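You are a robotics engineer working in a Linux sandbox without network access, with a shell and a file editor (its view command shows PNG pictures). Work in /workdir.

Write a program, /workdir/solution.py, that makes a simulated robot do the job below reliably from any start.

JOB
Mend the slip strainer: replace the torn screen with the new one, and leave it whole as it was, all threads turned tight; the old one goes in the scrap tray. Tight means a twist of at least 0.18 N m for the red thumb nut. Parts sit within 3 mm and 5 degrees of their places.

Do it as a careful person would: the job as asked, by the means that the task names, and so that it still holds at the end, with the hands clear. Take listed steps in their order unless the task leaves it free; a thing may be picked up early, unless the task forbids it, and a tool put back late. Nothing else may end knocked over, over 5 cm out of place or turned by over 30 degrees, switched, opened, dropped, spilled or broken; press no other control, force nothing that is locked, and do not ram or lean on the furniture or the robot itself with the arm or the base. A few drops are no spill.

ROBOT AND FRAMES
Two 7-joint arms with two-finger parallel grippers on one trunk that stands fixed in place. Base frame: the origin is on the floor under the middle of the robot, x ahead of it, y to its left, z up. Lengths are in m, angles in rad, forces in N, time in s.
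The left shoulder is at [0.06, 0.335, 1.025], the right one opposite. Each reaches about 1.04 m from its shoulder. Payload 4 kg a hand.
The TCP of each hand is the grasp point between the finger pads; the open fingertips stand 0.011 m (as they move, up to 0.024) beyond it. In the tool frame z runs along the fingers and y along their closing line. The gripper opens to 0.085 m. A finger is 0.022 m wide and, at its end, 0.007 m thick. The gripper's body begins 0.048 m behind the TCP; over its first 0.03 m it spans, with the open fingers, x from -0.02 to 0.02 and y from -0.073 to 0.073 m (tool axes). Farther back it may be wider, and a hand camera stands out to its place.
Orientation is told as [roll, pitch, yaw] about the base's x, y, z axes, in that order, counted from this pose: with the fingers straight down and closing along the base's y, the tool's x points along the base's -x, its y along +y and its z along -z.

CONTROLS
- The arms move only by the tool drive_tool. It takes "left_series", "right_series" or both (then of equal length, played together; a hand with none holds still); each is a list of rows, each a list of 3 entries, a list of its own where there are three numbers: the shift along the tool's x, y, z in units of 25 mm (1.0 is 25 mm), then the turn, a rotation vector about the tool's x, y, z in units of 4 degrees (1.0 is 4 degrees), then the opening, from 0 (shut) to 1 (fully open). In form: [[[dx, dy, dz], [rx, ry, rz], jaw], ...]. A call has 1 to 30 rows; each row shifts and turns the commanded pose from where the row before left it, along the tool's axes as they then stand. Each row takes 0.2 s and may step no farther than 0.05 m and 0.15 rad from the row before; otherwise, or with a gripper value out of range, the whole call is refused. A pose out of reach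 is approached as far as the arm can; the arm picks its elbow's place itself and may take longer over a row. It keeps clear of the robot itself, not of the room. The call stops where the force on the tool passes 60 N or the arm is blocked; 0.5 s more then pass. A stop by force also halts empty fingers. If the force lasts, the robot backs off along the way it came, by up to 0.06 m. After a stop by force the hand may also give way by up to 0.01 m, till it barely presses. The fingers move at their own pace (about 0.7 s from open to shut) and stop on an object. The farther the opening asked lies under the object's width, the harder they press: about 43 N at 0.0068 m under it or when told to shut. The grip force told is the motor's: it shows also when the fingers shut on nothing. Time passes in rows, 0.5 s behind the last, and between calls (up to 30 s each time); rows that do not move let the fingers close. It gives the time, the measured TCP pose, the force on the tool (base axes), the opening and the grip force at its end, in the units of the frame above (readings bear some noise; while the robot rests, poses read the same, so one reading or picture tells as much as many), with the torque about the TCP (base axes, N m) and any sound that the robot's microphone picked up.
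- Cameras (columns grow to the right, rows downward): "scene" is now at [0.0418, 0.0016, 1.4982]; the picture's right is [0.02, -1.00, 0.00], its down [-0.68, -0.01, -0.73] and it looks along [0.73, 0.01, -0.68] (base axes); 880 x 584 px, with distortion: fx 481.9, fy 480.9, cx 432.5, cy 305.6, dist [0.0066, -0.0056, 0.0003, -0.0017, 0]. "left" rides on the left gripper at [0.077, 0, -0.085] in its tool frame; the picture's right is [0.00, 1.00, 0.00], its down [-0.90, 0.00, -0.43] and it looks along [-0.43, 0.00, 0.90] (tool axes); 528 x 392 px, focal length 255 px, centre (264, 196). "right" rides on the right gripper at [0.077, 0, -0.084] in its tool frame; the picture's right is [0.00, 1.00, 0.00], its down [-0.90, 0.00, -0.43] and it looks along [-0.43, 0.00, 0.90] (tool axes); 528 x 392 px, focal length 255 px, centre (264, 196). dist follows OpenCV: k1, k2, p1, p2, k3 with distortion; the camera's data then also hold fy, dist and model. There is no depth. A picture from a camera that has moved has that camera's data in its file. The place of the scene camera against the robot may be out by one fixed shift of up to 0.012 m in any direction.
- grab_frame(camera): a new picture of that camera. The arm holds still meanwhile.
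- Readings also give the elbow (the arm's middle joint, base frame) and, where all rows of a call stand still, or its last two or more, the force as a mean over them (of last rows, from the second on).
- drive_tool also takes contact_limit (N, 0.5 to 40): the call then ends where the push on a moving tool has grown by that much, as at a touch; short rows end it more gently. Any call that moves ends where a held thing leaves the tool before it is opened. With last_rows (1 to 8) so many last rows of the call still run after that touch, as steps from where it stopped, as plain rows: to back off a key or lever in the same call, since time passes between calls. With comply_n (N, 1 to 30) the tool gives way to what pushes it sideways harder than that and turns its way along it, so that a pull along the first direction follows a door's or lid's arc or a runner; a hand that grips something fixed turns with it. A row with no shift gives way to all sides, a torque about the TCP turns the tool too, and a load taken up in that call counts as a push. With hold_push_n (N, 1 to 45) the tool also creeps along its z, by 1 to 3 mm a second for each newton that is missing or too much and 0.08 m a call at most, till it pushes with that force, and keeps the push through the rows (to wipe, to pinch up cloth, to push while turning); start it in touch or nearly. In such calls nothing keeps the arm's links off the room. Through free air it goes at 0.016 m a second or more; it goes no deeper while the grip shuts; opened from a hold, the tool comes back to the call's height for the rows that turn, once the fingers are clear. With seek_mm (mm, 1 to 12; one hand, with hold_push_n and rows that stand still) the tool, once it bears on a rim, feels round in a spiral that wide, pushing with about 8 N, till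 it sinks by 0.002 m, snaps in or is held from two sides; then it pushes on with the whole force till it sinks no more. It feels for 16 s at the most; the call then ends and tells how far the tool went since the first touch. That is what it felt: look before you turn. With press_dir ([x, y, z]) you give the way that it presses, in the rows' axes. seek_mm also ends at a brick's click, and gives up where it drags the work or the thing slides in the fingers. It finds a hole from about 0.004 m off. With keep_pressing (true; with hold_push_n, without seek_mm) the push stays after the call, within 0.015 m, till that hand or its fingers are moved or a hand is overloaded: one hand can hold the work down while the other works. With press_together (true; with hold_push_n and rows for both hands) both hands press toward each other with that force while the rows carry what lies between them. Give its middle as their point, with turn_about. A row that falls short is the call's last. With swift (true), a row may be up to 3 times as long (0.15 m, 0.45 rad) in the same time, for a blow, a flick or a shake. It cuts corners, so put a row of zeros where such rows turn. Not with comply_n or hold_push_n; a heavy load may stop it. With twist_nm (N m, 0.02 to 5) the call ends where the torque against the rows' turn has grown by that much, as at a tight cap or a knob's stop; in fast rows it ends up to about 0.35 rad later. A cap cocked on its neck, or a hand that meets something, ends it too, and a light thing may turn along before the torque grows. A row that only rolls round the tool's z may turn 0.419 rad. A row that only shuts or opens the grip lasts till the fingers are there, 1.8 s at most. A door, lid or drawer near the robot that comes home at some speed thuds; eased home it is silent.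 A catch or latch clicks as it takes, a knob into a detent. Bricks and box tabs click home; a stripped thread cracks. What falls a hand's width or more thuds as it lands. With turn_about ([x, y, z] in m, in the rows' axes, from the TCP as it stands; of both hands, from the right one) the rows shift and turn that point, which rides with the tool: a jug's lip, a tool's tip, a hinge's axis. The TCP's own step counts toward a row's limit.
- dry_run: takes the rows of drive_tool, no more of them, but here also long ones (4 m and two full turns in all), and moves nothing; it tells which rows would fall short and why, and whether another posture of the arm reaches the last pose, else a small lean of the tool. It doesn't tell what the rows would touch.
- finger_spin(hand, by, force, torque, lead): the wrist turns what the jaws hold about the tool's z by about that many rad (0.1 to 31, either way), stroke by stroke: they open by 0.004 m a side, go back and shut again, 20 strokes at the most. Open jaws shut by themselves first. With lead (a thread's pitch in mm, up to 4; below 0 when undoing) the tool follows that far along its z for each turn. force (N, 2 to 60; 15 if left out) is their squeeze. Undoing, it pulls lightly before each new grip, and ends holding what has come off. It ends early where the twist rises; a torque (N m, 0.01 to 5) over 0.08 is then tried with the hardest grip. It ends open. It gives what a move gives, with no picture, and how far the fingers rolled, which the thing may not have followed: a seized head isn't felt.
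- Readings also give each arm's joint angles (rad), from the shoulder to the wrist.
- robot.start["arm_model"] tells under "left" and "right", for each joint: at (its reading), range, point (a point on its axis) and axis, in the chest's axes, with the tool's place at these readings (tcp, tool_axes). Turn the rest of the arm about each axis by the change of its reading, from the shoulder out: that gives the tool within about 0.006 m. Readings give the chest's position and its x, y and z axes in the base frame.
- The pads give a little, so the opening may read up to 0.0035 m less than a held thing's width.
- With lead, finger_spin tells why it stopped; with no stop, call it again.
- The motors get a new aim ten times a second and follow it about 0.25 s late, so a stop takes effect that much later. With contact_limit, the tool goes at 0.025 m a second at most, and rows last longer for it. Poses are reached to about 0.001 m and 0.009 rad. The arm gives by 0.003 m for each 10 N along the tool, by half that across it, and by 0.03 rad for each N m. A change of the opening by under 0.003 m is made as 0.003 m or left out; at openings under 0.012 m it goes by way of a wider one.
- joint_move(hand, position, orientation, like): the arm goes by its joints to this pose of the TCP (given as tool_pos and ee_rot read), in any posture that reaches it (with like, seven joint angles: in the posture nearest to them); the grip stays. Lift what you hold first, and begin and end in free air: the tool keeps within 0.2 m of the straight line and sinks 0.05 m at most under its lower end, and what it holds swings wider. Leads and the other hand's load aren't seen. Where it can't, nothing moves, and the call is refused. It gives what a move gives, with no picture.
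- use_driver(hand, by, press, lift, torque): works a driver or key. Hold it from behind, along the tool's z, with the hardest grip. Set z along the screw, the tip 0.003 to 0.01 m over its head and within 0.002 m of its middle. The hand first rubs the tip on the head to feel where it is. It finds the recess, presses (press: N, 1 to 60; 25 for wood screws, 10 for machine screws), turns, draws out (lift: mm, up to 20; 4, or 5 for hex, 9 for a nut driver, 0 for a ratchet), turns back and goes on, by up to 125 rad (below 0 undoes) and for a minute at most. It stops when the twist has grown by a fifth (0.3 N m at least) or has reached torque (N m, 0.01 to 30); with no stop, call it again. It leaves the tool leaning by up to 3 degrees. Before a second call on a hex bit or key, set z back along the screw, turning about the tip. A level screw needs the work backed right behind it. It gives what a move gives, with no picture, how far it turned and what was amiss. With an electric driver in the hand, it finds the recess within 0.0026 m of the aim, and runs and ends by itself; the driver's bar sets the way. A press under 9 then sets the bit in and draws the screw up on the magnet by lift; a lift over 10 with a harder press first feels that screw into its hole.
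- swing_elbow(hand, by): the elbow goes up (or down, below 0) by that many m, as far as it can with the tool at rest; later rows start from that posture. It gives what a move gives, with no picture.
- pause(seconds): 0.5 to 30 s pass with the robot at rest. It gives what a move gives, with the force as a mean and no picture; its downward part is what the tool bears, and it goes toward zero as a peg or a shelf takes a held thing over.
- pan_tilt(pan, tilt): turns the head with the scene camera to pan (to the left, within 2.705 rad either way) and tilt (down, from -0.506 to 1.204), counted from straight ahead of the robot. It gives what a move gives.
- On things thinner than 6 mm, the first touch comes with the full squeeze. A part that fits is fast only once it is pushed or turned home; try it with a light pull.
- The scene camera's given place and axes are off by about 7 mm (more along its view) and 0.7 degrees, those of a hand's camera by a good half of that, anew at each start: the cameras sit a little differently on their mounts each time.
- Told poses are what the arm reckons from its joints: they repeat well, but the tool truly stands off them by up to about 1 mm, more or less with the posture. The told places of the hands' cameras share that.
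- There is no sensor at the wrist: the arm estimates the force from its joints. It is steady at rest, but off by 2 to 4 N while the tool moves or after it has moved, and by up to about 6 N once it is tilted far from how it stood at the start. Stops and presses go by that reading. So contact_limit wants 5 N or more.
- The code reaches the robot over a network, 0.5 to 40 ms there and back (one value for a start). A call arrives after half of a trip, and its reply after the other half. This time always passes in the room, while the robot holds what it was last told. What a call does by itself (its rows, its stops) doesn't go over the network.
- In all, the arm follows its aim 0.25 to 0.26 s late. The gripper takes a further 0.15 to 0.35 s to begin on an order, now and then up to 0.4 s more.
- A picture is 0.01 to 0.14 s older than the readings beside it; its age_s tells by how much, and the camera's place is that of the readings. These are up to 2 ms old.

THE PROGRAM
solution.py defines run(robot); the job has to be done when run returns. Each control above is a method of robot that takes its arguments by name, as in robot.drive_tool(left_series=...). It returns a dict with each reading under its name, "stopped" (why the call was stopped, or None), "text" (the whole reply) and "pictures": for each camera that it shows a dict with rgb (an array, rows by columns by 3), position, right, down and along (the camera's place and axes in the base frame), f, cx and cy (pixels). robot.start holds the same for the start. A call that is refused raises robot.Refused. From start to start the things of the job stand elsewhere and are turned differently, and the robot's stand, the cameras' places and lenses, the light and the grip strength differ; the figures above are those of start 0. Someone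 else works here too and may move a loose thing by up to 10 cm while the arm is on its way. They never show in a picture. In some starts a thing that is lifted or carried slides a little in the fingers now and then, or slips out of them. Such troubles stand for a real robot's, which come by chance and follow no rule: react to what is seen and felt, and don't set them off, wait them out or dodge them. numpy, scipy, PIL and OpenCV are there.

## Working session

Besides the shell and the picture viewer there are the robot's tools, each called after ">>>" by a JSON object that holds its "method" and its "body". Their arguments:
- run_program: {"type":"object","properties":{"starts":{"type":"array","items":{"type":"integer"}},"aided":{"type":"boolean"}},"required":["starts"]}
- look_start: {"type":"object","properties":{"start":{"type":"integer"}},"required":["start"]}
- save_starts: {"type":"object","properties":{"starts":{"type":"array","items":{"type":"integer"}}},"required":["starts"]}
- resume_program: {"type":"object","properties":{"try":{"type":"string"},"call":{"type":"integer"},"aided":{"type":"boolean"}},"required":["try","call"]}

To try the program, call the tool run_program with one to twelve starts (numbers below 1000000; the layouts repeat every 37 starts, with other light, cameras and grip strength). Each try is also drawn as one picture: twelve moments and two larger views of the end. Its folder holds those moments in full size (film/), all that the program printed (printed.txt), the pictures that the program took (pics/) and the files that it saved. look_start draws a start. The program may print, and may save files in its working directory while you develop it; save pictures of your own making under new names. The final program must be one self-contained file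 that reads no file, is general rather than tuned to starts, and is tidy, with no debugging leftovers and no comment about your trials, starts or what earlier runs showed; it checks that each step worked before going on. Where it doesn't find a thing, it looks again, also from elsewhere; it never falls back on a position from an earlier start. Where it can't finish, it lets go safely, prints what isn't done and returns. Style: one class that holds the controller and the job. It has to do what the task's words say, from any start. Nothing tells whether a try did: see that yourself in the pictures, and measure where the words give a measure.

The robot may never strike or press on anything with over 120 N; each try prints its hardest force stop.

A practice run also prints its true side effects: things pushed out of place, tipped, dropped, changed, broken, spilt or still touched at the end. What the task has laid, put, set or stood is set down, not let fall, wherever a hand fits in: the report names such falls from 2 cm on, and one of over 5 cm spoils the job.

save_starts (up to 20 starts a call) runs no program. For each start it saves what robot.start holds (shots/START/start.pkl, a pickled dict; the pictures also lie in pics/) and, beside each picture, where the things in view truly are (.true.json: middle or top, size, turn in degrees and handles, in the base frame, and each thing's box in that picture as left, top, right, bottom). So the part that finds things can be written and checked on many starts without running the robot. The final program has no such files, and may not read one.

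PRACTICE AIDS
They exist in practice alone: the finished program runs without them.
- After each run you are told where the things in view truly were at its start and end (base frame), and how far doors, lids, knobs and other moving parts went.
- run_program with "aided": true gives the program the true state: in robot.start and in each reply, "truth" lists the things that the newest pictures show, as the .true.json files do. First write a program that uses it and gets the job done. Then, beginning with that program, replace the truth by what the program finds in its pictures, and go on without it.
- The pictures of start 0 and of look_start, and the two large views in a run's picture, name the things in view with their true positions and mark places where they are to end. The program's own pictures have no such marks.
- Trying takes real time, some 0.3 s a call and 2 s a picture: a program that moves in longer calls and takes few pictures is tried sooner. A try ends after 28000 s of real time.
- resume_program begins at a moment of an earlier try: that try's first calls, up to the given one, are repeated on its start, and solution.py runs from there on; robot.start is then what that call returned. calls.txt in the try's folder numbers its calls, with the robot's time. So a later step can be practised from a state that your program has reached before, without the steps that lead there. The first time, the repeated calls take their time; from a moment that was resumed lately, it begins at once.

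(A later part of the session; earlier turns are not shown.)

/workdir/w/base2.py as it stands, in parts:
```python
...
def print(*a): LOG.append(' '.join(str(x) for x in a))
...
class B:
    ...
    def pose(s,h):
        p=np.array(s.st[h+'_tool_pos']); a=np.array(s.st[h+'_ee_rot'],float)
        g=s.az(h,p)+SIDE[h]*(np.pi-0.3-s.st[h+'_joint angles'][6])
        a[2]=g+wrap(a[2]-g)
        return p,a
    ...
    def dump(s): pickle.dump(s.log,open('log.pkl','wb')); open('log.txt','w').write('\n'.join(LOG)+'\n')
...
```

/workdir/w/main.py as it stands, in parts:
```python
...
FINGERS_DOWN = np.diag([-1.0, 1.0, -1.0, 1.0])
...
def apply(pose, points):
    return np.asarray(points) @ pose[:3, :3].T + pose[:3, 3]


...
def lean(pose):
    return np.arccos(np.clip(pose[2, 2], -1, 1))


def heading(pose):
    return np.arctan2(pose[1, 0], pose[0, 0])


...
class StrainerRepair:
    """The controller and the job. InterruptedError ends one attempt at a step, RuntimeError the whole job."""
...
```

```bash
cd /workdir; cat > w/hook.py <<'E'


# ---------------------------------------------------------------- development logging
import pickle, time, traceback
_LOG = open('log.txt', 'w'); _PICS = []
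np.set_printoptions(suppress=True, precision=4, linewidth=200)
_S = Record(n=0, depth=0, truth=None, job=None, cpu=0.0)


def _log(*a):
    print('  ' * _S.depth + ' '.join(str(x) for x in a), file=_LOG, flush=True)


def _p(pose):
    if pose is None:
        return 'None'
    return '[%.4f %.4f %.4f y%.0f l%.1f]' % (*pose[:3, 3], np.degrees(heading(pose)), np.degrees(lean(pose)))


def _err(part):
    if not _S.truth or part.pose is None:
        return ''
    name = {'first thumb nut': 'red thumb', 'second thumb nut': 'red thumb', 'scrap tray': 'mend scrap'}.get(part.name, part.name)
    off = {'brush bridge': -0.015, 'strainer stand': 0.071, 'scrap tray': 0.004}.get(part.name, 0)
    mine = apply(part.pose, [0, 0, off])
    ts = [t for t in _S.truth if t['name'].startswith(name)]
    if not ts:
        return 'err ?'
    t = min(ts, key=lambda t: np.linalg.norm(np.array(t.get('centre', t.get('top'))) - mine))
    s = part.symmetry or 1e-9
    return 'ERR %s yaw %.1f tilt %s' % (np.round((mine - t.get('centre', t.get('top'))) * 1000, 1).tolist(),
                                        np.degrees((heading(part.pose) - np.radians(t['yaw']) + s / 2) % s - s / 2), t.get('tilt'))


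def _call(self, control, **kw):
    _S.n += 1
    try:
        r = getattr(self.robot, control)(**kw)
    except Exception as e:
        _log('#%d' % _S.n, control, 'REFUSED', e)
        raise
    self.state.update(r)
    if control == 'grab_frame':
        cam = kw['camera']
        t = r.get('truth')
        _S.truth = t['things'] if isinstance(t, dict) else t
        pic = dict(r['pictures'][cam])
        pic['rgb'] = cv2.imencode('.jpg', pic['rgb'], [1, 93])[1]
        _PICS.append(dict(n=_S.n, cam=cam, pic=pic, truth=_S.truth, hand=self.hand, mount=self.mounts[cam].copy(), hold=self.hold,
                          load=self.load and self.load.name, poses={p.name: p.pose for p in self.parts}, after={},
                          state={k: v for k, v in self.state.items() if k.startswith(('left_', 'right_', 'time'))}))
        _log('#%d look %s (pic %d)' % (_S.n, cam, len(_PICS) - 1))
    else:
        h = self.hand
        rows = kw.get(h + '_series', ())
        opts = {k: v for k, v in kw.items() if not k.endswith('series') and k not in ('hand', 'press_dir')}
        extra = [l for l in r['text'].split('\n') if l.startswith(('heard', 'fingers rolled', 'strokes', 'note', 'went', 'row', 'fell'))]
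        _log('#%d %s %s%s %s t %.0f' % (_S.n, control[:6], h[0], len(rows) or '', opts or '', r['time_s']), np.array(r[h + '_tool_pos']),
             np.round(r[h + '_ee_rot'], 2), 'F', np.round(r[h + '_ft_force'], 0), 'w %.4f' % r[h + '_grip_width'],
             'j7 %.2f' % r[h + '_joint angles'][6], r['stopped'] or '', '; '.join(extra))
    return r


StrainerRepair.call = _call


def _wrap(name, after=None, quiet=False):
    inner = getattr(StrainerRepair, name)

    def outer(self, *a, **k):
        if not quiet:
            _log('>', name, *[x.name if hasattr(x, 'name') else x for x in a if isinstance(x, str) or hasattr(x, 'name')])
            _S.depth += 1
        t = time.process_time()
        try:
            r = inner(self, *a, **k)
        except BaseException as e:
            _log('!!', name, type(e).__name__, e)
            raise
        finally:
            _S.depth -= not quiet
        if after:
            _log('=', name, after(self, r, *a), '(%.1fs)' % (time.process_time() - t))
            if _PICS:
                _PICS[-1]['after'] = {p.name: p.pose for p in self.parts}
        return r
    setattr(StrainerRepair, name, outer)


for _n in ('take_off', 'put_on', 'transfer', 'pick', 'place', 'find', 'inspect', 'withdraw', 'park', 'look_at', 'rescue'):
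    if hasattr(StrainerRepair, _n):
        _wrap(_n)
_wrap('survey', lambda s, r: ' | '.join('%s %s %s' % (p.name, _p(p.pose), _err(p)) for p in (s.stand, s.new, s.tray)))
_wrap('close_in', lambda s, r, *a: r)
_wrap('set_down', lambda s, r, *a: r)
_wrap('is_tight', lambda s, r, *a: r)
_wrap('straddle', lambda s, r, p, *a: '%s %s %s' % (r, _p(p.pose), _err(p)))
_wrap('calibrate', lambda s, r, h, *a: '%s %s mount %s' % (_p(s.stand.pose), _err(s.stand), s.mounts[h][:3, 3]))
_wrap('track', lambda s, r, p, *a: '%s %s %s %s' % (p.name, r, _p(p.pose), _err(p)), True)
_wrap('track_stand', lambda s, r, *a: '%s %s %s' % (r, _p(s.stand.pose), _err(s.stand)), True)
_wrap('watch_load', lambda s, r, *a: '%s %s hold %s' % (_p(s.load.pose), _err(s.load), s.hold[:3, 3]), True)
_wrap('has_arrived', lambda s, r, *a: r, True)
_wrap('plan', lambda s, r, p, d: '%s %.1f %s %s' % (d, r[0], r[1], r[1] and 'lean %.2f' % lean(r[2] @ FINGERS_DOWN)), True)
_wrap('choose_goal', lambda s, r, p, d, *a: '%s %.1f %s' % (d, r[0], _p(r[1])), True)
_best_fit = best_fit


def best_fit(views, guesses, spans):
    r = _best_fit(views, guesses, spans)
    if guesses:
        b = max(guesses, key=lambda g: g.merit)
        _log('. fit', b.part.name, 'n%d seen %.2f agr %.2f' % (len(guesses), b.seen, b.agreement), '' if r else 'NONE')
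    return r


def run(robot):
    job = StrainerRepair(robot)
    try:
        job.run()
    except BaseException:
        _log(traceback.format_exc())
        print(traceback.format_exc()[-600:])
    finally:
        pickle.dump(_PICS, open('log.pkl', 'wb'))
        pickle.dump(dict(bare=job.bare, ceiling=job.ceiling), open('map.pkl', 'wb'))
        print('calls', _S.n, 'time %.0f' % job.state['time_s'], 'cpu %.0f' % time.process_time())
E
cat > w/build.sh <<'E'
#!/bin/bash
cd /workdir
if [ "$1" = final ]; then cp w/main.py solution.py; else cat w/main.py w/hook.py > solution.py; fi
python3 -c "import solution" && rm -f log.txt && echo built
E
chmod +x w/build.sh; w/build.sh; grep -n "truth" w/base2.py | head -5; head -30 runs/007_start0/calls.txt; python3 - <<'E'
import pickle
L=pickle.load(open('/workdir/runs/007_start0/log.pkl','rb'))
print(type(L[0]['truth']), L[0].keys(), L[0]['pic'].keys())
E
```

```text
built
46:        s.T=rep.get('truth',[])
49:        s.log.append(dict(cam=c,tag=tag,pic=pic,truth=s.T,state={k:v for k,v in rep.items() if k not in('pictures','truth','text')}))
1 3.2 s drive_tool
2 6.3 s drive_tool
3 7.4 s pan_tilt
4 7.4 s grab_frame
5 12.4 s drive_tool
6 12.4 s grab_frame
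7 19.1 s drive_tool
8 20.3 s drive_tool
9 20.3 s grab_frame
10 23.6 s drive_tool
11 23.7 s grab_frame
12 26.6 s drive_tool
13 26.7 s grab_frame
14 28.2 s drive_tool
15 28.2 s grab_frame
16 30.0 s drive_tool
17 107.2 s finger_spin
18 178.5 s finger_spin
19 247.6 s finger_spin
20 248.7 s drive_tool
21 248.7 s grab_frame
22 252.9 s drive_tool
23 254.8 s drive_tool
24 254.8 s grab_frame
25 258.2 s drive_tool
26 260.1 s drive_tool
27 261.6 s drive_tool
28 261.7 s grab_frame
29 263.8 s drive_tool
30 267.6 s drive_tool
<class 'list'> dict_keys(['cam', 'tag', 'pic', 'truth', 'state']) dict_keys(['position', 'right', 'down', 'along', 'f', 'cx', 'cy', 'fy', 'dist', 'model', 'age_s', 'rgb'])
```

>>> {"method": "run_program", "body": {"starts": [0,1,3,26,74,148], "aided": true}}

```text
start 0: the program ran to its end; ended at 1389 s after 370 calls; force stops 0; side effects: none; picture: runs/008_start0/film.png
truly, at the start (base frame, m): strainer stand middle [0.599, 0.046, 0.811], turned -90.0 degrees; new screen middle [0.769, 0.131, 0.76], turned 48.0 degrees; brush bridge middle [0.599, 0.046, 0.853], turned -90.0 degrees; red thumb nut middle [0.599, 0.131, 0.876], turned -90.0 degrees; red thumb nut middle [0.599, -0.039, 0.876], turned -90.0 degrees; torn screen middle [0.599, 0.046, 0.827], turned -90.0 degrees; mend scrap top [0.65, -0.228, 0.744], turned -90.0 degrees; square rod middle [0.605, 0.324, 0.781], turned -90.0 degrees; square rod middle [0.605, 0.36, 0.781], turned -90.0 degrees; square rod middle [0.605, 0.396, 0.781], turned -90.0 degrees; rod block middle [0.605, 0.36, 0.752], turned -90.0 degrees; upturned bud vase middle [0.745, 0.36, 0.799], turned -90.0 degrees
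truly, at the end (base frame, m): strainer stand middle [0.598, 0.046, 0.811], turned -90.0 degrees; new screen middle [0.598, 0.047, 0.827], turned 77.0 degrees; brush bridge middle [0.598, 0.046, 0.853], turned -90.0 degrees; red thumb nut middle [0.598, 0.131, 0.876], turned -174.0 degrees; red thumb nut middle [0.598, -0.039, 0.876], turned -45.0 degrees; torn screen middle [0.65, -0.227, 0.764], turned -104.0 degrees; mend scrap top [0.65, -0.228, 0.744], turned -90.0 degrees; square rod middle [0.605, 0.396, 0.781], turned -90.0 degrees; square rod middle [0.605, 0.36, 0.781], turned -90.0 degrees; square rod middle [0.605, 0.324, 0.781], turned -90.0 degrees
The strainer is mended and the torn screen lies in the scrap tray.
calls 370 time 1389 cpu 66

start 1: the program ran to its end; ended at 965 s after 300 calls; force stops 0; side effects: none; picture: runs/008_start1/film.png
truly, at the start (base frame, m): strainer stand middle [0.6, 0.117, 0.811], turned -95.0 degrees; new screen middle [0.764, 0.062, 0.76], turned -14.0 degrees; brush bridge middle [0.6, 0.117, 0.853], turned -95.0 degrees; red thumb nut middle [0.608, 0.202, 0.876], turned -95.0 degrees; red thumb nut middle [0.593, 0.033, 0.876], turned -95.0 degrees; torn screen middle [0.6, 0.117, 0.827], turned -95.0 degrees; mend scrap top [0.65, -0.228, 0.744], turned -90.0 degrees; square rod middle [0.605, 0.324, 0.781], turned -90.0 degrees; square rod middle [0.605, 0.36, 0.781], turned -90.0 degrees; square rod middle [0.605, 0.396, 0.781], turned -90.0 degrees; rod block middle [0.605, 0.36, 0.752], turned -90.0 degrees; scrap tray middle [0.65, -0.228, 0.754], turned -90.0 degrees
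truly, at the end (base frame, m): strainer stand middle [0.6, 0.117, 0.811], turned -95.0 degrees; new screen middle [0.6, 0.118, 0.827], turned -18.0 degrees; brush bridge middle [0.601, 0.117, 0.853], turned -95.0 degrees; red thumb nut middle [0.541, 0.279, 0.748], turned 179.0 degrees; red thumb nut middle [0.561, -0.059, 0.748], turned 15.0 degrees; torn screen middle [0.651, -0.227, 0.764], turned -151.0 degrees; mend scrap top [0.65, -0.228, 0.744], turned -90.0 degrees; square rod middle [0.605, 0.396, 0.781], turned -90.0 degrees; square rod middle [0.605, 0.36, 0.781], turned -90.0 degrees; square rod middle [0.605, 0.324, 0.781], turned -90.0 degrees
Trying again: the brush bridge is not where it was.
Trying again: the brush bridge is not where it was.
Trying again: the brush bridge is not where it was.
Trying again: the brush bridge is not where it was.
Trying again: the brush bridge is not where it was.
Trying again: the brush bridge is not where it was.
Stopped: the brush bridge could not be brought to the seat. Not done: put the brush bridge back; tighten the second thumb nut; tighten the first thumb nut; check the result.
calls 300 time 965 cpu 109

start 3: the program ran to its end; ended at 1413 s after 399 calls; force stops 0; side effects: none; picture: runs/008_start3/film.png
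truly, at the start (base frame, m): strainer stand middle [0.685, -0.055, 0.811], turned -82.0 degrees; new screen middle [0.75, 0.18, 0.76], turned 20.0 degrees; brush bridge middle [0.685, -0.055, 0.853], turned -82.0 degrees; red thumb nut middle [0.673, 0.029, 0.876], turned -82.0 degrees; red thumb nut middle [0.698, -0.139, 0.876], turned -82.0 degrees; torn screen middle [0.685, -0.055, 0.827], turned -82.0 degrees; mend scrap top [0.65, -0.278, 0.744], turned -90.0 degrees; square rod middle [0.605, 0.274, 0.781], turned -90.0 degrees; square rod middle [0.605, 0.31, 0.781], turned -90.0 degrees; scrap tray middle [0.65, -0.278, 0.754], turned -90.0 degrees; square rod middle [0.605, 0.346, 0.781], turned -90.0 degrees; rod block middle [0.605, 0.31, 0.752], turned -90.0 degrees
truly, at the end (base frame, m): strainer stand middle [0.685, -0.056, 0.811], turned -82.0 degrees; new screen middle [0.685, -0.056, 0.827], turned -2.0 degrees; brush bridge middle [0.684, -0.055, 0.853], turned -82.0 degrees; red thumb nut middle [0.673, 0.028, 0.876], turned -91.0 degrees; red thumb nut middle [0.697, -0.14, 0.876], turned 180.0 degrees; torn screen middle [0.652, -0.277, 0.764], turned -74.0 degrees; mend scrap top [0.65, -0.278, 0.744], turned -90.0 degrees; square rod middle [0.605, 0.346, 0.781], turned -90.0 degrees; square rod middle [0.605, 0.31, 0.781], turned -90.0 degrees
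The strainer is mended and the torn screen lies in the scrap tray.
calls 399 time 1413 cpu 70

start 26: the program ran to its end; ended at 1318 s after 368 calls; force stops 0; side effects: none; picture: runs/008_start26/film.png
truly, at the start (base frame, m): strainer stand middle [0.644, 0.122, 0.811], turned -87.0 degrees; new screen middle [0.761, 0.335, 0.76], turned -94.0 degrees; brush bridge middle [0.644, 0.122, 0.853], turned -87.0 degrees; red thumb nut middle [0.64, 0.207, 0.876], turned -87.0 degrees; red thumb nut middle [0.648, 0.037, 0.876], turned -87.0 degrees; torn screen middle [0.644, 0.122, 0.827], turned -87.0 degrees; mend scrap top [0.65, -0.128, 0.744], turned -90.0 degrees; square rod middle [0.605, 0.424, 0.781], turned -90.0 degrees; square rod middle [0.605, 0.46, 0.781], turned -90.0 degrees; square rod middle [0.605, 0.496, 0.781], turned -90.0 degrees; rod block middle [0.605, 0.46, 0.752], turned -90.0 degrees; scrap tray middle [0.65, -0.128, 0.754], turned -90.0 degrees; upturned bud vase middle [0.745, 0.46, 0.799], turned -90.0 degrees
truly, at the end (base frame, m): strainer stand middle [0.644, 0.122, 0.811], turned -87.0 degrees; new screen middle [0.644, 0.122, 0.827], turned -105.0 degrees; brush bridge middle [0.645, 0.122, 0.853], turned -87.0 degrees; red thumb nut middle [0.64, 0.206, 0.876], turned -1.0 degrees; red thumb nut middle [0.648, 0.037, 0.876], turned 47.0 degrees; torn screen middle [0.65, -0.127, 0.764], turned -169.0 degrees; mend scrap top [0.65, -0.128, 0.744], turned -90.0 degrees; square rod middle [0.605, 0.46, 0.781], turned -90.0 degrees; square rod middle [0.605, 0.496, 0.781], turned -90.0 degrees; square rod middle [0.605, 0.424, 0.781], turned -90.0 degrees; rod block middle [0.605, 0.46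, 0.752], turned -90.0 degrees
The strainer is mended and the torn screen lies in the scrap tray.
calls 368 time 1318 cpu 68

start 74: the program ran to its end; ended at 1340 s after 362 calls; force stops 0; side effects: none; picture: runs/008_start74/film.png
truly, at the start (base frame, m): strainer stand middle [0.599, 0.046, 0.811], turned -90.0 degrees; new screen middle [0.769, 0.131, 0.76], turned 48.0 degrees; brush bridge middle [0.599, 0.046, 0.853], turned -90.0 degrees; red thumb nut middle [0.599, 0.131, 0.876], turned -90.0 degrees; red thumb nut middle [0.599, -0.039, 0.876], turned -90.0 degrees; torn screen middle [0.599, 0.046, 0.827], turned -90.0 degrees; mend scrap top [0.65, -0.228, 0.744], turned -90.0 degrees; square rod middle [0.605, 0.324, 0.781], turned -90.0 degrees; square rod middle [0.605, 0.36, 0.781], turned -90.0 degrees; square rod middle [0.605, 0.396, 0.781], turned -90.0 degrees; scrap tray middle [0.65, -0.228, 0.754], turned -90.0 degrees; rod block middle [0.605, 0.36, 0.752], turned -90.0 degrees
truly, at the end (base frame, m): strainer stand middle [0.599, 0.046, 0.811], turned -90.0 degrees; new screen middle [0.598, 0.047, 0.827], turned 79.0 degrees; brush bridge middle [0.598, 0.046, 0.853], turned -90.0 degrees; red thumb nut middle [0.599, 0.131, 0.876], turned 96.0 degrees; red thumb nut middle [0.599, -0.039, 0.876], turned 179.0 degrees; torn screen middle [0.65, -0.227, 0.764], turned -104.0 degrees; mend scrap top [0.65, -0.228, 0.744], turned -90.0 degrees; square rod middle [0.605, 0.396, 0.781], turned -90.0 degrees; square rod middle [0.605, 0.36, 0.781], turned -90.0 degrees; square rod middle [0.605, 0.324, 0.781], turned -90.0 degrees
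The strainer is mended and the torn screen lies in the scrap tray.
calls 362 time 1340 cpu 66

start 148: the program ran to its end; ended at 1435 s after 401 calls; force stops 0; side effects: none; picture: runs/008_start148/film.png
truly, at the start (base frame, m): strainer stand middle [0.599, 0.046, 0.811], turned -90.0 degrees; new screen middle [0.769, 0.131, 0.76], turned 48.0 degrees; brush bridge middle [0.599, 0.046, 0.853], turned -90.0 degrees; red thumb nut middle [0.599, 0.131, 0.876], turned -90.0 degrees; red thumb nut middle [0.599, -0.039, 0.876], turned -90.0 degrees; torn screen middle [0.599, 0.046, 0.827], turned -90.0 degrees; mend scrap top [0.65, -0.228, 0.744], turned -90.0 degrees; scrap tray middle [0.65, -0.228, 0.754], turned -90.0 degrees; square rod middle [0.605, 0.324, 0.781], turned -90.0 degrees; square rod middle [0.605, 0.36, 0.781], turned -90.0 degrees; square rod middle [0.605, 0.396, 0.781], turned -90.0 degrees; rod block middle [0.605, 0.36, 0.752], turned -90.0 degrees
truly, at the end (base frame, m): strainer stand middle [0.599, 0.046, 0.811], turned -90.0 degrees; new screen middle [0.599, 0.047, 0.827], turned 78.0 degrees; brush bridge middle [0.599, 0.047, 0.853], turned -90.0 degrees; red thumb nut middle [0.599, 0.131, 0.876], turned -21.0 degrees; red thumb nut middle [0.599, -0.039, 0.876], turned 124.0 degrees; torn screen middle [0.652, -0.227, 0.764], turned -103.0 degrees; mend scrap top [0.65, -0.228, 0.744], turned -90.0 degrees; square rod middle [0.605, 0.396, 0.781], turned -90.0 degrees; square rod middle [0.605, 0.36, 0.781], turned -90.0 degrees; square rod middle [0.605, 0.324, 0.781], turned -90.0 degrees
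The strainer is mended and the torn screen lies in the scrap tray.
calls 401 time 1435 cpu 71
```

```bash
cd /workdir; grep -v "^ *\. fit\|^ *#[0-9]* drive_ [lr][0-9]*  t" runs/008_start0/log.txt | cut -c1-210 | head -230
```

```text
> survey
  > park
  > park
  #5 pan_ti r {'pan': 0.08, 'tilt': 0.82} t 11 [ 0.33   -0.4705  1.0999] [ 0.   0.  -1.2] F [-2.  0.  2.] w 0.0851 j7 2.43  
  #6 look scene (pic 0)
  > calibrate left strainer
    > park
    #9 look left (pic 1)
    #11 look left (pic 2)
    #13 look left (pic 3)
    #15 look left (pic 4)
  = calibrate [0.5988 0.0455 0.7400 y-90 l0.0] ERR [-0.2, -0.5, -0.0] yaw 0.3 tilt 0 mount [-0.0042  0.0023 -0.0004] (7.8s)
  > calibrate right strainer
    > park
    #19 look right (pic 5)
    #21 look right (pic 6)
    #23 look right (pic 7)
    #25 look right (pic 8)
  = calibrate [0.5988 0.0455 0.7400 y-90 l0.0] ERR [-0.2, -0.5, -0.0] yaw 0.1 tilt 0 mount [-0.0055  0.0052 -0.0074] (7.3s)
= survey strainer stand [0.5988 0.0455 0.7400 y-90 l0.0] ERR [-0.2, -0.5, -0.0] yaw 0.1 tilt 0 | new screen [0.7674 0.1291 0.7600 y0 l0.0] ERR [-1.6, -1.9, 0.0] yaw 0.0 tilt 0 | scrap tray [0.6495 -0.2284 0.740
> take_off first thumb nut
  > park
  > straddle first thumb nut
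    #31 look left (pic 9)
    = track_stand True [0.5987 0.0462 0.7400 y-90 l0.0] ERR [-0.3, 0.2, -0.0] yaw 0.1 tilt 0 (0.0s)
    #34 drive_ l7 {'contact_limit': 8} t 97 [0.5981 0.1317 0.8939] [-0.   -0.    2.48] F [-2. -0.  1.] w 0.0451 j7 0.07  
    #37 look left (pic 10)
    = track_stand True [0.5985 0.0461 0.7400 y-90 l0.0] ERR [-0.5, 0.1, -0.0] yaw 0.2 tilt 0 (0.0s)
  = straddle None [0.5987 0.1305 0.8750 y-90 l0.0] ERR [-0.3, -0.5, -1.0] yaw 0.4 tilt 0 (0.4s)
  #41 finger l {'by': -31, 'force': 30, 'torque': 0.6, 'lead': -1.25} t 166 [0.5982 0.1303 0.8959] [ 0.01 -0.   -0.31] F [-2. -1.  1.] w 0.0428 j7 -2.89  fingers rolled: -12.915; strokes: 5
  > straddle first thumb nut
    #43 look left (pic 11)
    = track_stand True [0.5985 0.0459 0.7400 y-90 l0.0] ERR [-0.5, -0.1, -0.0] yaw 0.2 tilt 0 (0.0s)
  = straddle None [0.5988 0.1304 0.8778 y-66 l0.0] ERR [-0.2, -0.6, -1.2] yaw 0.1 tilt 0 (0.2s)
  #47 finger l {'by': -31, 'force': 30, 'torque': 0.6, 'lead': -1.25} t 239 [0.5978 0.1308 0.8981] [ 0.   -0.01 -0.32] F [-1. -1. -0.] w 0.0445 j7 -2.84  fingers rolled: -12.915; strokes: 5
  > straddle first thumb nut
    #49 look left (pic 12)
    = track_stand True [0.5983 0.0460 0.7400 y-90 l0.0] ERR [-0.7, 0.0, -0.0] yaw 0.3 tilt 0 (0.0s)
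  = straddle None [0.5983 0.1307 0.8800 y-94 l0.0] ERR [-0.7, -0.3, -1.0] yaw -1.5 tilt 0 (0.2s)
  #52 finger l {'by': -31, 'force': 30, 'torque': 0.6, 'lead': -1.25} t 308 [0.5988 0.1303 0.9057] [ 0.    0.   -0.32] F [-1.  1.  1.] w 0.0288 j7 -2.85 it has come off its thread and is still held fingers roll
  > transfer first thumb nut table
    > place first thumb nut table
      #55 look left (pic 13)
      = watch_load [0.5965 0.1304 0.9063 y-25 l0.7] ERR [-2.5, 0.4, -0.7] yaw 0.1 tilt 1 hold [ 0.0021 -0.0003  0.017 ] (0.2s)
      = choose_goal table 1.1 [0.5600 0.2200 0.7480 y165 l0.0] (0.2s)
      > set_down first thumb nut table
        #57 look left (pic 14)
        = watch_load [0.5596 0.2198 0.9072 y171 l0.5] ERR [1.6, -0.2, 0.2] yaw -0.9 tilt 0 hold [ 0.002  -0.0005  0.0163] (0.2s)
        #59 look left (pic 15)
        = watch_load [0.5603 0.2211 0.7985 y171 l0.4] ERR [1.3, 0.1, -0.5] yaw -0.2 tilt 0 hold [ 0.0019 -0.0005  0.0169] (0.2s)
        #61 drive_ l8 {'contact_limit': 8} t 325 [0.5579 0.2198 0.7769] [-0.   -0.01  2.89] F [-0.  1.  2.] w 0.0277 j7 -0.02  
        #64 look left (pic 16)
        = watch_load [0.5593 0.2195 0.7592 y165 l0.4] ERR [1.3, -0.5, -0.8] yaw -0.1 tilt 1 hold [ 0.0014 -0.0002  0.0171] (0.2s)
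        #67 drive_ l14 {'contact_limit': 6} t 332 [0.559  0.2196 0.7649] [ 0.   -0.01  2.88] F [-3. -0.  0.] w 0.0277 j7 -0.02 stopped in row 13 (left hand): the force on the tool changed by as much as was aske
        #68 look left (pic 17)
        = watch_load [0.5606 0.2197 0.7482 y165 l0.4] ERR [0.6, -0.3, 0.2] yaw -0.3 tilt 1 hold [ 0.0016 -0.0005  0.0167] (0.2s)
      = set_down True (0.8s)
      #71 look left (pic 18)
      = track first thumb nut True [0.5601 0.2196 0.7480 y165 l0.0] ERR [0.1, -0.4, 0.0] yaw -0.3 tilt 0 (0.4s)
    = has_arrived True (0.0s)
> take_off second thumb nut
  > park
  > straddle second thumb nut
    #77 look right (pic 19)
    = track_stand True [0.5981 0.0456 0.7400 y-90 l0.0] ERR [-0.9, -0.4, -0.0] yaw 0.1 tilt 0 (0.0s)
    #80 drive_ r7 {'contact_limit': 8} t 360 [ 0.599  -0.0391  0.8936] [ 0.    0.   -2.34] F [-3.  0.  3.] w 0.0451 j7 0.10  
    #82 look right (pic 20)
    = track_stand True [0.5987 0.0456 0.7400 y-90 l0.0] ERR [-0.3, -0.4, -0.0] yaw 0.0 tilt 0 (0.0s)
  = straddle None [0.5991 -0.0391 0.8754 y-90 l0.0] ERR [0.1, -0.1, -0.6] yaw -0.2 tilt 0 (0.3s)
  #86 finger r {'by': -31, 'force': 30, 'torque': 0.6, 'lead': -1.25} t 442 [ 0.5988 -0.0395  0.8977] [0.01 0.01 0.63] F [-1.  2.  1.] w 0.0417 j7 2.92  fingers rolled: -15.533; strokes: 6
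  > straddle second thumb nut
    #88 look right (pic 21)
    = track_stand True [0.5986 0.0456 0.7400 y-90 l0.0] ERR [-0.4, -0.4, -0.0] yaw -0.1 tilt 0 (0.0s)
  = straddle None [0.5988 -0.0394 0.8779 y-99 l0.0] ERR [-0.2, -0.4, -1.1] yaw -0.4 tilt 0 (0.2s)
  #91 finger r {'by': -31, 'force': 30, 'torque': 0.6, 'lead': -1.25} t 528 [ 0.5984 -0.039   0.8986] [-0.01  0.    0.44] F [-2.  3.  2.] w 0.0431 j7 2.75  fingers rolled: -15.359; strokes: 6
  > straddle second thumb nut
    #93 look right (pic 22)
    = track_stand True [0.5986 0.0457 0.7400 y-90 l0.0] ERR [-0.4, -0.3, -0.0] yaw -0.1 tilt 0 (0.0s)
  = straddle None [0.5988 -0.0394 0.8810 y-72 l0.0] ERR [-0.2, -0.4, -1.0] yaw -0.8 tilt 0 (0.2s)
  #98 finger r {'by': -31, 'force': 30, 'torque': 0.6, 'lead': -1.25} t 581 [ 0.5981 -0.0397  0.9061] [ 0.   -0.    0.45] F [-2.  1.  0.] w 0.0297 j7 2.77 it has come off its thread and is still held fingers ro
  > transfer second thumb nut table
    > place second thumb nut table
      #101 look right (pic 23)
      = watch_load [0.5999 -0.0391 0.9039 y42 l1.1] ERR [0.9, 0.9, -3.1] yaw -0.6 tilt 0 hold [-0.0015 -0.0002  0.0203] (0.2s)
      = choose_goal table 2.5 [0.5300 -0.1100 0.7480 y-60 l0.0] (0.2s)
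      > set_down second thumb nut table
        #103 look right (pic 24)
        = watch_load [0.5306 -0.1093 0.9054 y-60 l1.3] ERR [-0.4, -0.3, -1.6] yaw -0.5 tilt 1 hold [-0.0008  0.0002  0.019 ] (0.2s)
        #105 look right (pic 25)
        = watch_load [0.5298 -0.1098 0.7985 y-59 l1.4] ERR [-0.2, -0.8, -1.5] yaw -0.1 tilt 1 hold [-0.0007  0.      0.0193] (0.2s)
        #107 drive_ r8 {'contact_limit': 8} t 595 [ 0.5294 -0.1091  0.7794] [ 0.01 -0.   -1.36] F [-1.  1.  3.] w 0.0297 j7 1.10  
        #109 look right (pic 26)
        = watch_load [0.5299 -0.1092 0.7610 y-60 l1.0] ERR [-0.1, -0.2, -1.0] yaw -0.4 tilt 0 hold [-0.0001  0.0002  0.0184] (0.2s)
        #112 drive_ r14 {'contact_limit': 6} t 601 [ 0.5298 -0.1092  0.7659] [ 0.   -0.02 -1.35] F [-3.  3.  2.] w 0.0297 j7 1.09 stopped in row 13 (right hand): the force on the tool changed by as much as was 
        #113 look right (pic 27)
        = watch_load [0.5299 -0.1084 0.7487 y-60 l1.0] ERR [-0.1, 1.6, 0.7] yaw -0.1 tilt 1 hold [0.0011 0.0002 0.0172] (0.2s)
      = set_down True (0.8s)
      #116 look right (pic 28)
      = track second thumb nut True [0.5304 -0.1097 0.7480 y-61 l0.0] ERR [-0.6, 0.3, 0.0] yaw -0.7 tilt 0 (0.4s)
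    = has_arrived True (0.0s)
> transfer brush bridge table
  > pick brush bridge table
    = plan table 4.8 left lean 0.00 (0.4s)
    > park
    > close_in brush bridge
      #121 look left (pic 29)
      = track_stand True [0.5987 0.0459 0.7400 y-90 l0.0] ERR [-0.3, -0.1, -0.0] yaw -0.2 tilt 0 (0.0s)
      = track brush bridge True [0.5982 0.0459 0.8676 y-90 l0.2] ERR [-0.8, -0.1, -0.4] yaw -0.0 tilt 0 (0.0s)
      #124 look left (pic 30)
      = track_stand True [0.5989 0.0457 0.7400 y-90 l0.0] ERR [-0.1, -0.3, -0.0] yaw -0.4 tilt 0 (0.0s)
      = track brush bridge True [0.5984 0.0456 0.8670 y-90 l0.4] ERR [-0.5, -0.4, -1.0] yaw 0.0 tilt 0 (0.0s)
      #127 drive_ l13 {'contact_limit': 8} t 632 [0.5985 0.0461 0.8655] [-0.01  0.    1.57] F [-1.  1.  1.] w 0.0456 j7 0.96  
      #129 look left (pic 31)
      = track_stand True [0.5990 0.0455 0.7400 y-90 l0.0] ERR [-0.0, -0.5, -0.0] yaw -0.4 tilt 0 (0.0s)
      = track brush bridge True [0.5987 0.0455 0.8675 y-90 l0.9] ERR [-0.1, -0.6, -0.5] yaw 0.2 tilt 0 (0.0s)
    = close_in True (0.4s)
  > place brush bridge table
    #132 look left (pic 32)
    = watch_load [0.5990 0.0458 0.9060 y-90 l0.8] ERR [0.1, -0.4, -1.0] yaw 0.2 tilt 0 hold [-0.0008 -0.0001 -0.0006] (0.4s)
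    = choose_goal table 3.4 [0.6500 0.2500 0.7960 y-15 l0.0] (0.4s)
    > set_down brush bridge table
      #135 look left (pic 33)
      = watch_load [0.6500 0.2503 0.9507 y-15 l2.3] ERR [-0.6, 0.3, -0.3] yaw -0.2 tilt 1 hold [-0.0005 -0.0001 -0.0012] (0.3s)
      #137 look left (pic 34)
      = watch_load [0.6511 0.2505 0.8465 y-15 l2.3] ERR [-0.5, 0.4, -0.5] yaw -0.3 tilt 1 hold [-0.0004 -0.0004 -0.0012] (0.3s)
      #139 drive_ l8 {'contact_limit': 8} t 650 [0.6503 0.2499 0.8059] [-0.01  0.03  2.88] F [-3.  0.  0.] w 0.0277 j7 0.13  
      #142 look left (pic 35)
      = watch_load [0.6505 0.2494 0.8080 y-15 l0.5] ERR [-0.6, -0.5, -0.0] yaw -0.1 tilt 1 hold [-0.0001 -0.0002 -0.0013] (0.4s)
      #145 drive_ l14 {'contact_limit': 6} t 658 [0.6498 0.2501 0.7959] [-0.    0.02  2.88] F [-1.  2. -2.] w 0.0277 j7 0.14 stopped in row 12 (left hand): the force on the tool changed by as much as was asked;
      #146 look left (pic 36)
      = watch_load [0.6500 0.2506 0.7974 y-15 l0.5] ERR [-0.2, -0.4, 0.4] yaw -0.0 tilt 1 hold [ 0.0001 -0.0005 -0.0015] (0.3s)
    = set_down True (1.5s)
    #149 look left (pic 37)
    = track brush bridge True [0.6508 0.2506 0.7960 y-15 l0.0] ERR [-0.2, -0.4, 0.0] yaw 0.1 tilt 0 (3.6s)
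  = has_arrived True (0.0s)
> transfer torn screen tray
  > pick torn screen tray
    = plan tray 1.0 right lean 0.00 (0.1s)
    > park
    > close_in torn screen
      #154 look right (pic 38)
      = track_stand True [0.5986 0.0452 0.7400 y-90 l0.0] ERR [-0.4, -0.8, -0.0] yaw 0.0 tilt 0 (0.0s)
      = track torn screen True [0.5981 0.0457 0.8267 y-90 l0.3] ERR [-0.9, -0.3, -0.3] yaw -0.0 tilt 0 (0.1s)
      #156 look right (pic 39)
      = track_stand True [0.5989 0.0458 0.7400 y-90 l0.0] ERR [-0.1, -0.2, -0.0] yaw 0.4 tilt 0 (0.0s)
      = track torn screen True [0.5982 0.0460 0.8265 y-90 l0.2] ERR [-0.8, 0.0, -0.5] yaw 0.0 tilt 0 (0.1s)
      #159 drive_ r8 {'contact_limit': 8} t 690 [0.55   0.0734 0.8457] [ 0.   -0.   -2.09] F [-1. -0.  4.] w 0.0224 j7 0.21  
      #161 look right (pic 40)
      = track_stand True [0.5989 0.0455 0.7400 y-89 l0.0] ERR [-0.1, -0.5, -0.0] yaw 0.7 tilt 0 (0.0s)
      = track torn screen True [0.5983 0.0458 0.8259 y-89 l0.2] ERR [-0.7, -0.2, -1.1] yaw -0.0 tilt 0 (0.1s)
    = close_in True (0.5s)
  > place torn screen tray
    #164 look right (pic 41)
    = watch_load [0.5982 0.0470 0.8498 y-90 l0.1] ERR [-0.8, 1.0, -1.2] yaw 0.0 tilt 0 hold [0.0003 0.0549 0.0197] (0.4s)
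    = choose_goal tray 0.5 [0.6495 -0.2284 0.7640 y-105 l0.0] (0.0s)
    > set_down torn screen tray
      #167 look right (pic 42)
      = watch_load [0.6479 -0.2295 0.9132 y-106 l0.4] ERR [-1.1, 0.5, -0.8] yaw -0.0 tilt 0 hold [0.     0.0552 0.0223] (0.4s)
      #169 look right (pic 43)
      = watch_load [0.6498 -0.2289 0.8115 y-106 l0.3] ERR [-0.2, 0.1, -0.5] yaw -0.0 tilt 0 hold [0.0001 0.055  0.0223] (0.4s)
      = track scrap tray True [0.6494 -0.2270 0.7400 y-0 l0.0] ERR [-0.6, 1.0, 0.0] yaw -0.1 tilt None (1.3s)
      #171 drive_ r8 {'contact_limit': 8} t 709 [ 0.6095 -0.189   0.7974] [ 0.   -0.   -2.32] F [-2. -1.  1.] w 0.0048 j7 0.40  
      #174 look right (pic 44)
      = watch_load [0.6496 -0.2264 0.7764 y-105 l0.0] ERR [-0.4, 0.6, -0.6] yaw -0.0 tilt 0 hold [0.0003 0.0549 0.022 ] (0.5s)
      = track scrap tray True [0.6491 -0.2262 0.7400 y-0 l0.0] ERR [-0.9, 1.8, 0.0] yaw -0.0 tilt None (1.6s)
      #177 drive_ r13 {'contact_limit': 6} t 718 [ 0.6093 -0.1884  0.7854] [ 0.   -0.   -2.32] F [-2.  3.  3.] w 0.0048 j7 0.40 stopped in row 12 (right hand): the force on the tool changed by as much as was as
      #178 look right (pic 45)
      = watch_load [0.6495 -0.2263 0.7635 y-105 l0.0] ERR [-0.5, 0.7, -0.5] yaw -0.0 tilt 0 hold [-0.0002  0.0553  0.0219] (0.4s)
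    = set_down True (4.7s)
    #181 look right (pic 46)
    = track torn screen True [0.6495 -0.2263 0.7640 y-105 l0.0] ERR [-0.5, 0.7, 0.0] yaw -0.0 tilt 0 (0.3s)
  = has_arrived True (0.0s)
> transfer new screen seat
  > pick new screen seat
    = plan seat 0.9 left lean 0.00 (0.0s)
    > park
    > close_in new screen
      #186 look left (pic 47)
      = track new screen True [0.7682 0.1298 0.7600 y0 l0.0] ERR [-0.8, -1.2, 0.0] yaw 0.0 tilt 0 (0.3s)
      #189 look left (pic 48)
      = track new screen True [0.7680 0.1294 0.7600 y0 l0.0] ERR [-1.0, -1.6, 0.0] yaw 0.0 tilt 0 (0.3s)
      #192 drive_ l8 {'contact_limit': 8} t 749 [0.7134 0.13   0.7792] [-0.   -0.    1.56] F [-2. -1.  1.] w 0.0221 j7 1.21  
      #195 look left (pic 49)
      = track new screen True [0.7682 0.1294 0.7600 y0 l0.0] ERR [-0.8, -1.6, 0.0] yaw 0.0 tilt 0 (0.3s)
    = close_in True (1.2s)
  > place new screen seat
    #198 look left (pic 50)
    = watch_load [0.7682 0.1291 0.7813 y0 l0.3] ERR [-0.8, -0.9, -1.7] yaw -0.0 tilt 0 hold [ 0.0008 -0.0553  0.0212] (0.5s)
    = choose_goal seat 0.1 [0.5989 0.0455 0.8270 y31 l0.0] (0.0s)
    > set_down new screen seat
      #201 look left (pic 51)
      = watch_load [0.5987 0.0460 0.9170 y31 l0.1] ERR [-0.3, -1.0, -1.0] yaw -0.0 tilt 0 hold [ 0.0004 -0.0552  0.0209] (0.4s)
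      = track_stand True [0.5976 0.0461 0.7400 y-90 l0.0] ERR [-1.4, 0.1, -0.0] yaw 0.3 tilt 0 (0.0s)
      #203 drive_ l15 {'contact_limit': 8} t 766 [0.5496 0.0186 0.8656] [-0.01  0.    2.09] F [-1.  1. -1.] w 0.0045 j7 0.42  
      #206 look left (pic 52)
      = watch_load [0.5979 0.0462 0.8447 y31 l0.2] ERR [-0.1, -0.8, -1.3] yaw -0.0 tilt 0 hold [ 0.0007 -0.0555  0.0206] (0.5s)
      = track_stand True [0.5982 0.0458 0.7400 y-90 l0.0] ERR [-0.8, -0.2, -0.0] yaw -0.1 tilt 0 (0.0s)
      #208 drive_ l18 {'contact_limit': 6} t 774 [0.5495 0.0189 0.8466] [-0.   -0.    2.08] F [-1.  3.  2.] w 0.0045 j7 0.43 stopped in row 16 (left hand): the force on the tool changed by as much as was asked;
      #209 look left (pic 53)
      = watch_load [0.5982 0.0455 0.8259 y30 l0.1] ERR [0.2, -1.5, -1.1] yaw 0.0 tilt 0 hold [ 0.0006 -0.0555  0.0208] (0.5s)
    = set_down True (1.4s)
    #212 look left (pic 54)
    = track_stand True [0.5986 0.0456 0.7400 y-90 l0.0] ERR [-0.4, -0.4, -0.0] yaw -0.3 tilt 0 (0.0s)
    = track new screen True [0.5982 0.0456 0.8262 y30 l0.2] ERR [-0.8, -1.4, -0.8] yaw -0.0 tilt 0 (0.0s)
  = has_arrived True (0.0s)
> transfer brush bridge seat
  > pick brush bridge seat
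    = plan seat 0.4 left lean 0.00 (0.0s)
    > close_in brush bridge
      #215 look left (pic 55)
      = track brush bridge True [0.6506 0.2505 0.7960 y-15 l0.0] ERR [-0.4, -0.5, 0.0] yaw 0.1 tilt 0 (2.9s)
      #217 look left (pic 56)
      = track brush bridge True [0.6507 0.2508 0.7960 y-15 l0.0] ERR [-0.3, -0.2, 0.0] yaw 0.1 tilt 0 (3.3s)
      #219 drive_ l13 {'contact_limit': 8} t 796 [0.6506 0.2505 0.7958] [-0.    0.    2.88] F [-2.  2.  4.] w 0.0468 j7 0.16  
      #222 look left (pic 57)
      = track brush bridge True [0.6510 0.2508 0.7960 y-15 l0.0] ERR [-0.0, -0.2, 0.0] yaw -0.0 tilt 0 (3.5s)
    = close_in True (10.1s)
  > place brush bridge seat
    #225 look left (pic 58)
    = watch_load [0.6505 0.2517 0.8349 y-15 l1.1] ERR [-0.7, 0.9, -0.1] yaw -0.0 tilt 0 hold [ 0.     -0.0007 -0.0001] (0.4s)
    = choose_goal seat 0.5 [0.5986 0.0456 0.8680 y-90 l0.0] (0.0s)
    > set_down brush bridge seat
      #228 look left (pic 59)
      = watch_load [0.5984 0.0447 0.9544 y-90 l2.4] ERR [0.3, -1.0, -0.6] yaw 0.2 tilt 1 hold [ 0.0004 -0.0001  0.0001] (0.4s)
      = track_stand True [0.5986 0.0454 0.7400 y-90 l0.0] ERR [-0.4, -0.6, -0.0] yaw -0.2 tilt 0 (0.0s)
      #230 drive_ l11 {'contact_limit': 8} t 816 [0.5981 0.0462 0.902 ] [ 0.   -0.02  1.56] F [-0. -0. -1.] w 0.0277 j7 0.98  
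      #232 look left (pic 60)
      = watch_load [0.5984 0.0459 0.9024 y-90 l1.1] ERR [0.4, -0.9, 0.4] yaw -0.3 tilt 2 hold [ 0.0003 -0.0003 -0.0002] (0.3s)
      = track_stand True [0.5986 0.0455 0.7400 y-90 l0.0] ERR [-0.4, -0.5, -0.0] yaw -0.2 tilt 0 (0.0s)
      #235 drive_ l28 {'contact_limit': 6} t 826 [0.5982 0.0456 0.8677] [0.   0.   1.56] F [-2. -1. -1.] w 0.0277 j7 0.99 stopped in row 27 (left hand): the force on the tool changed by as much as was asked; th
```

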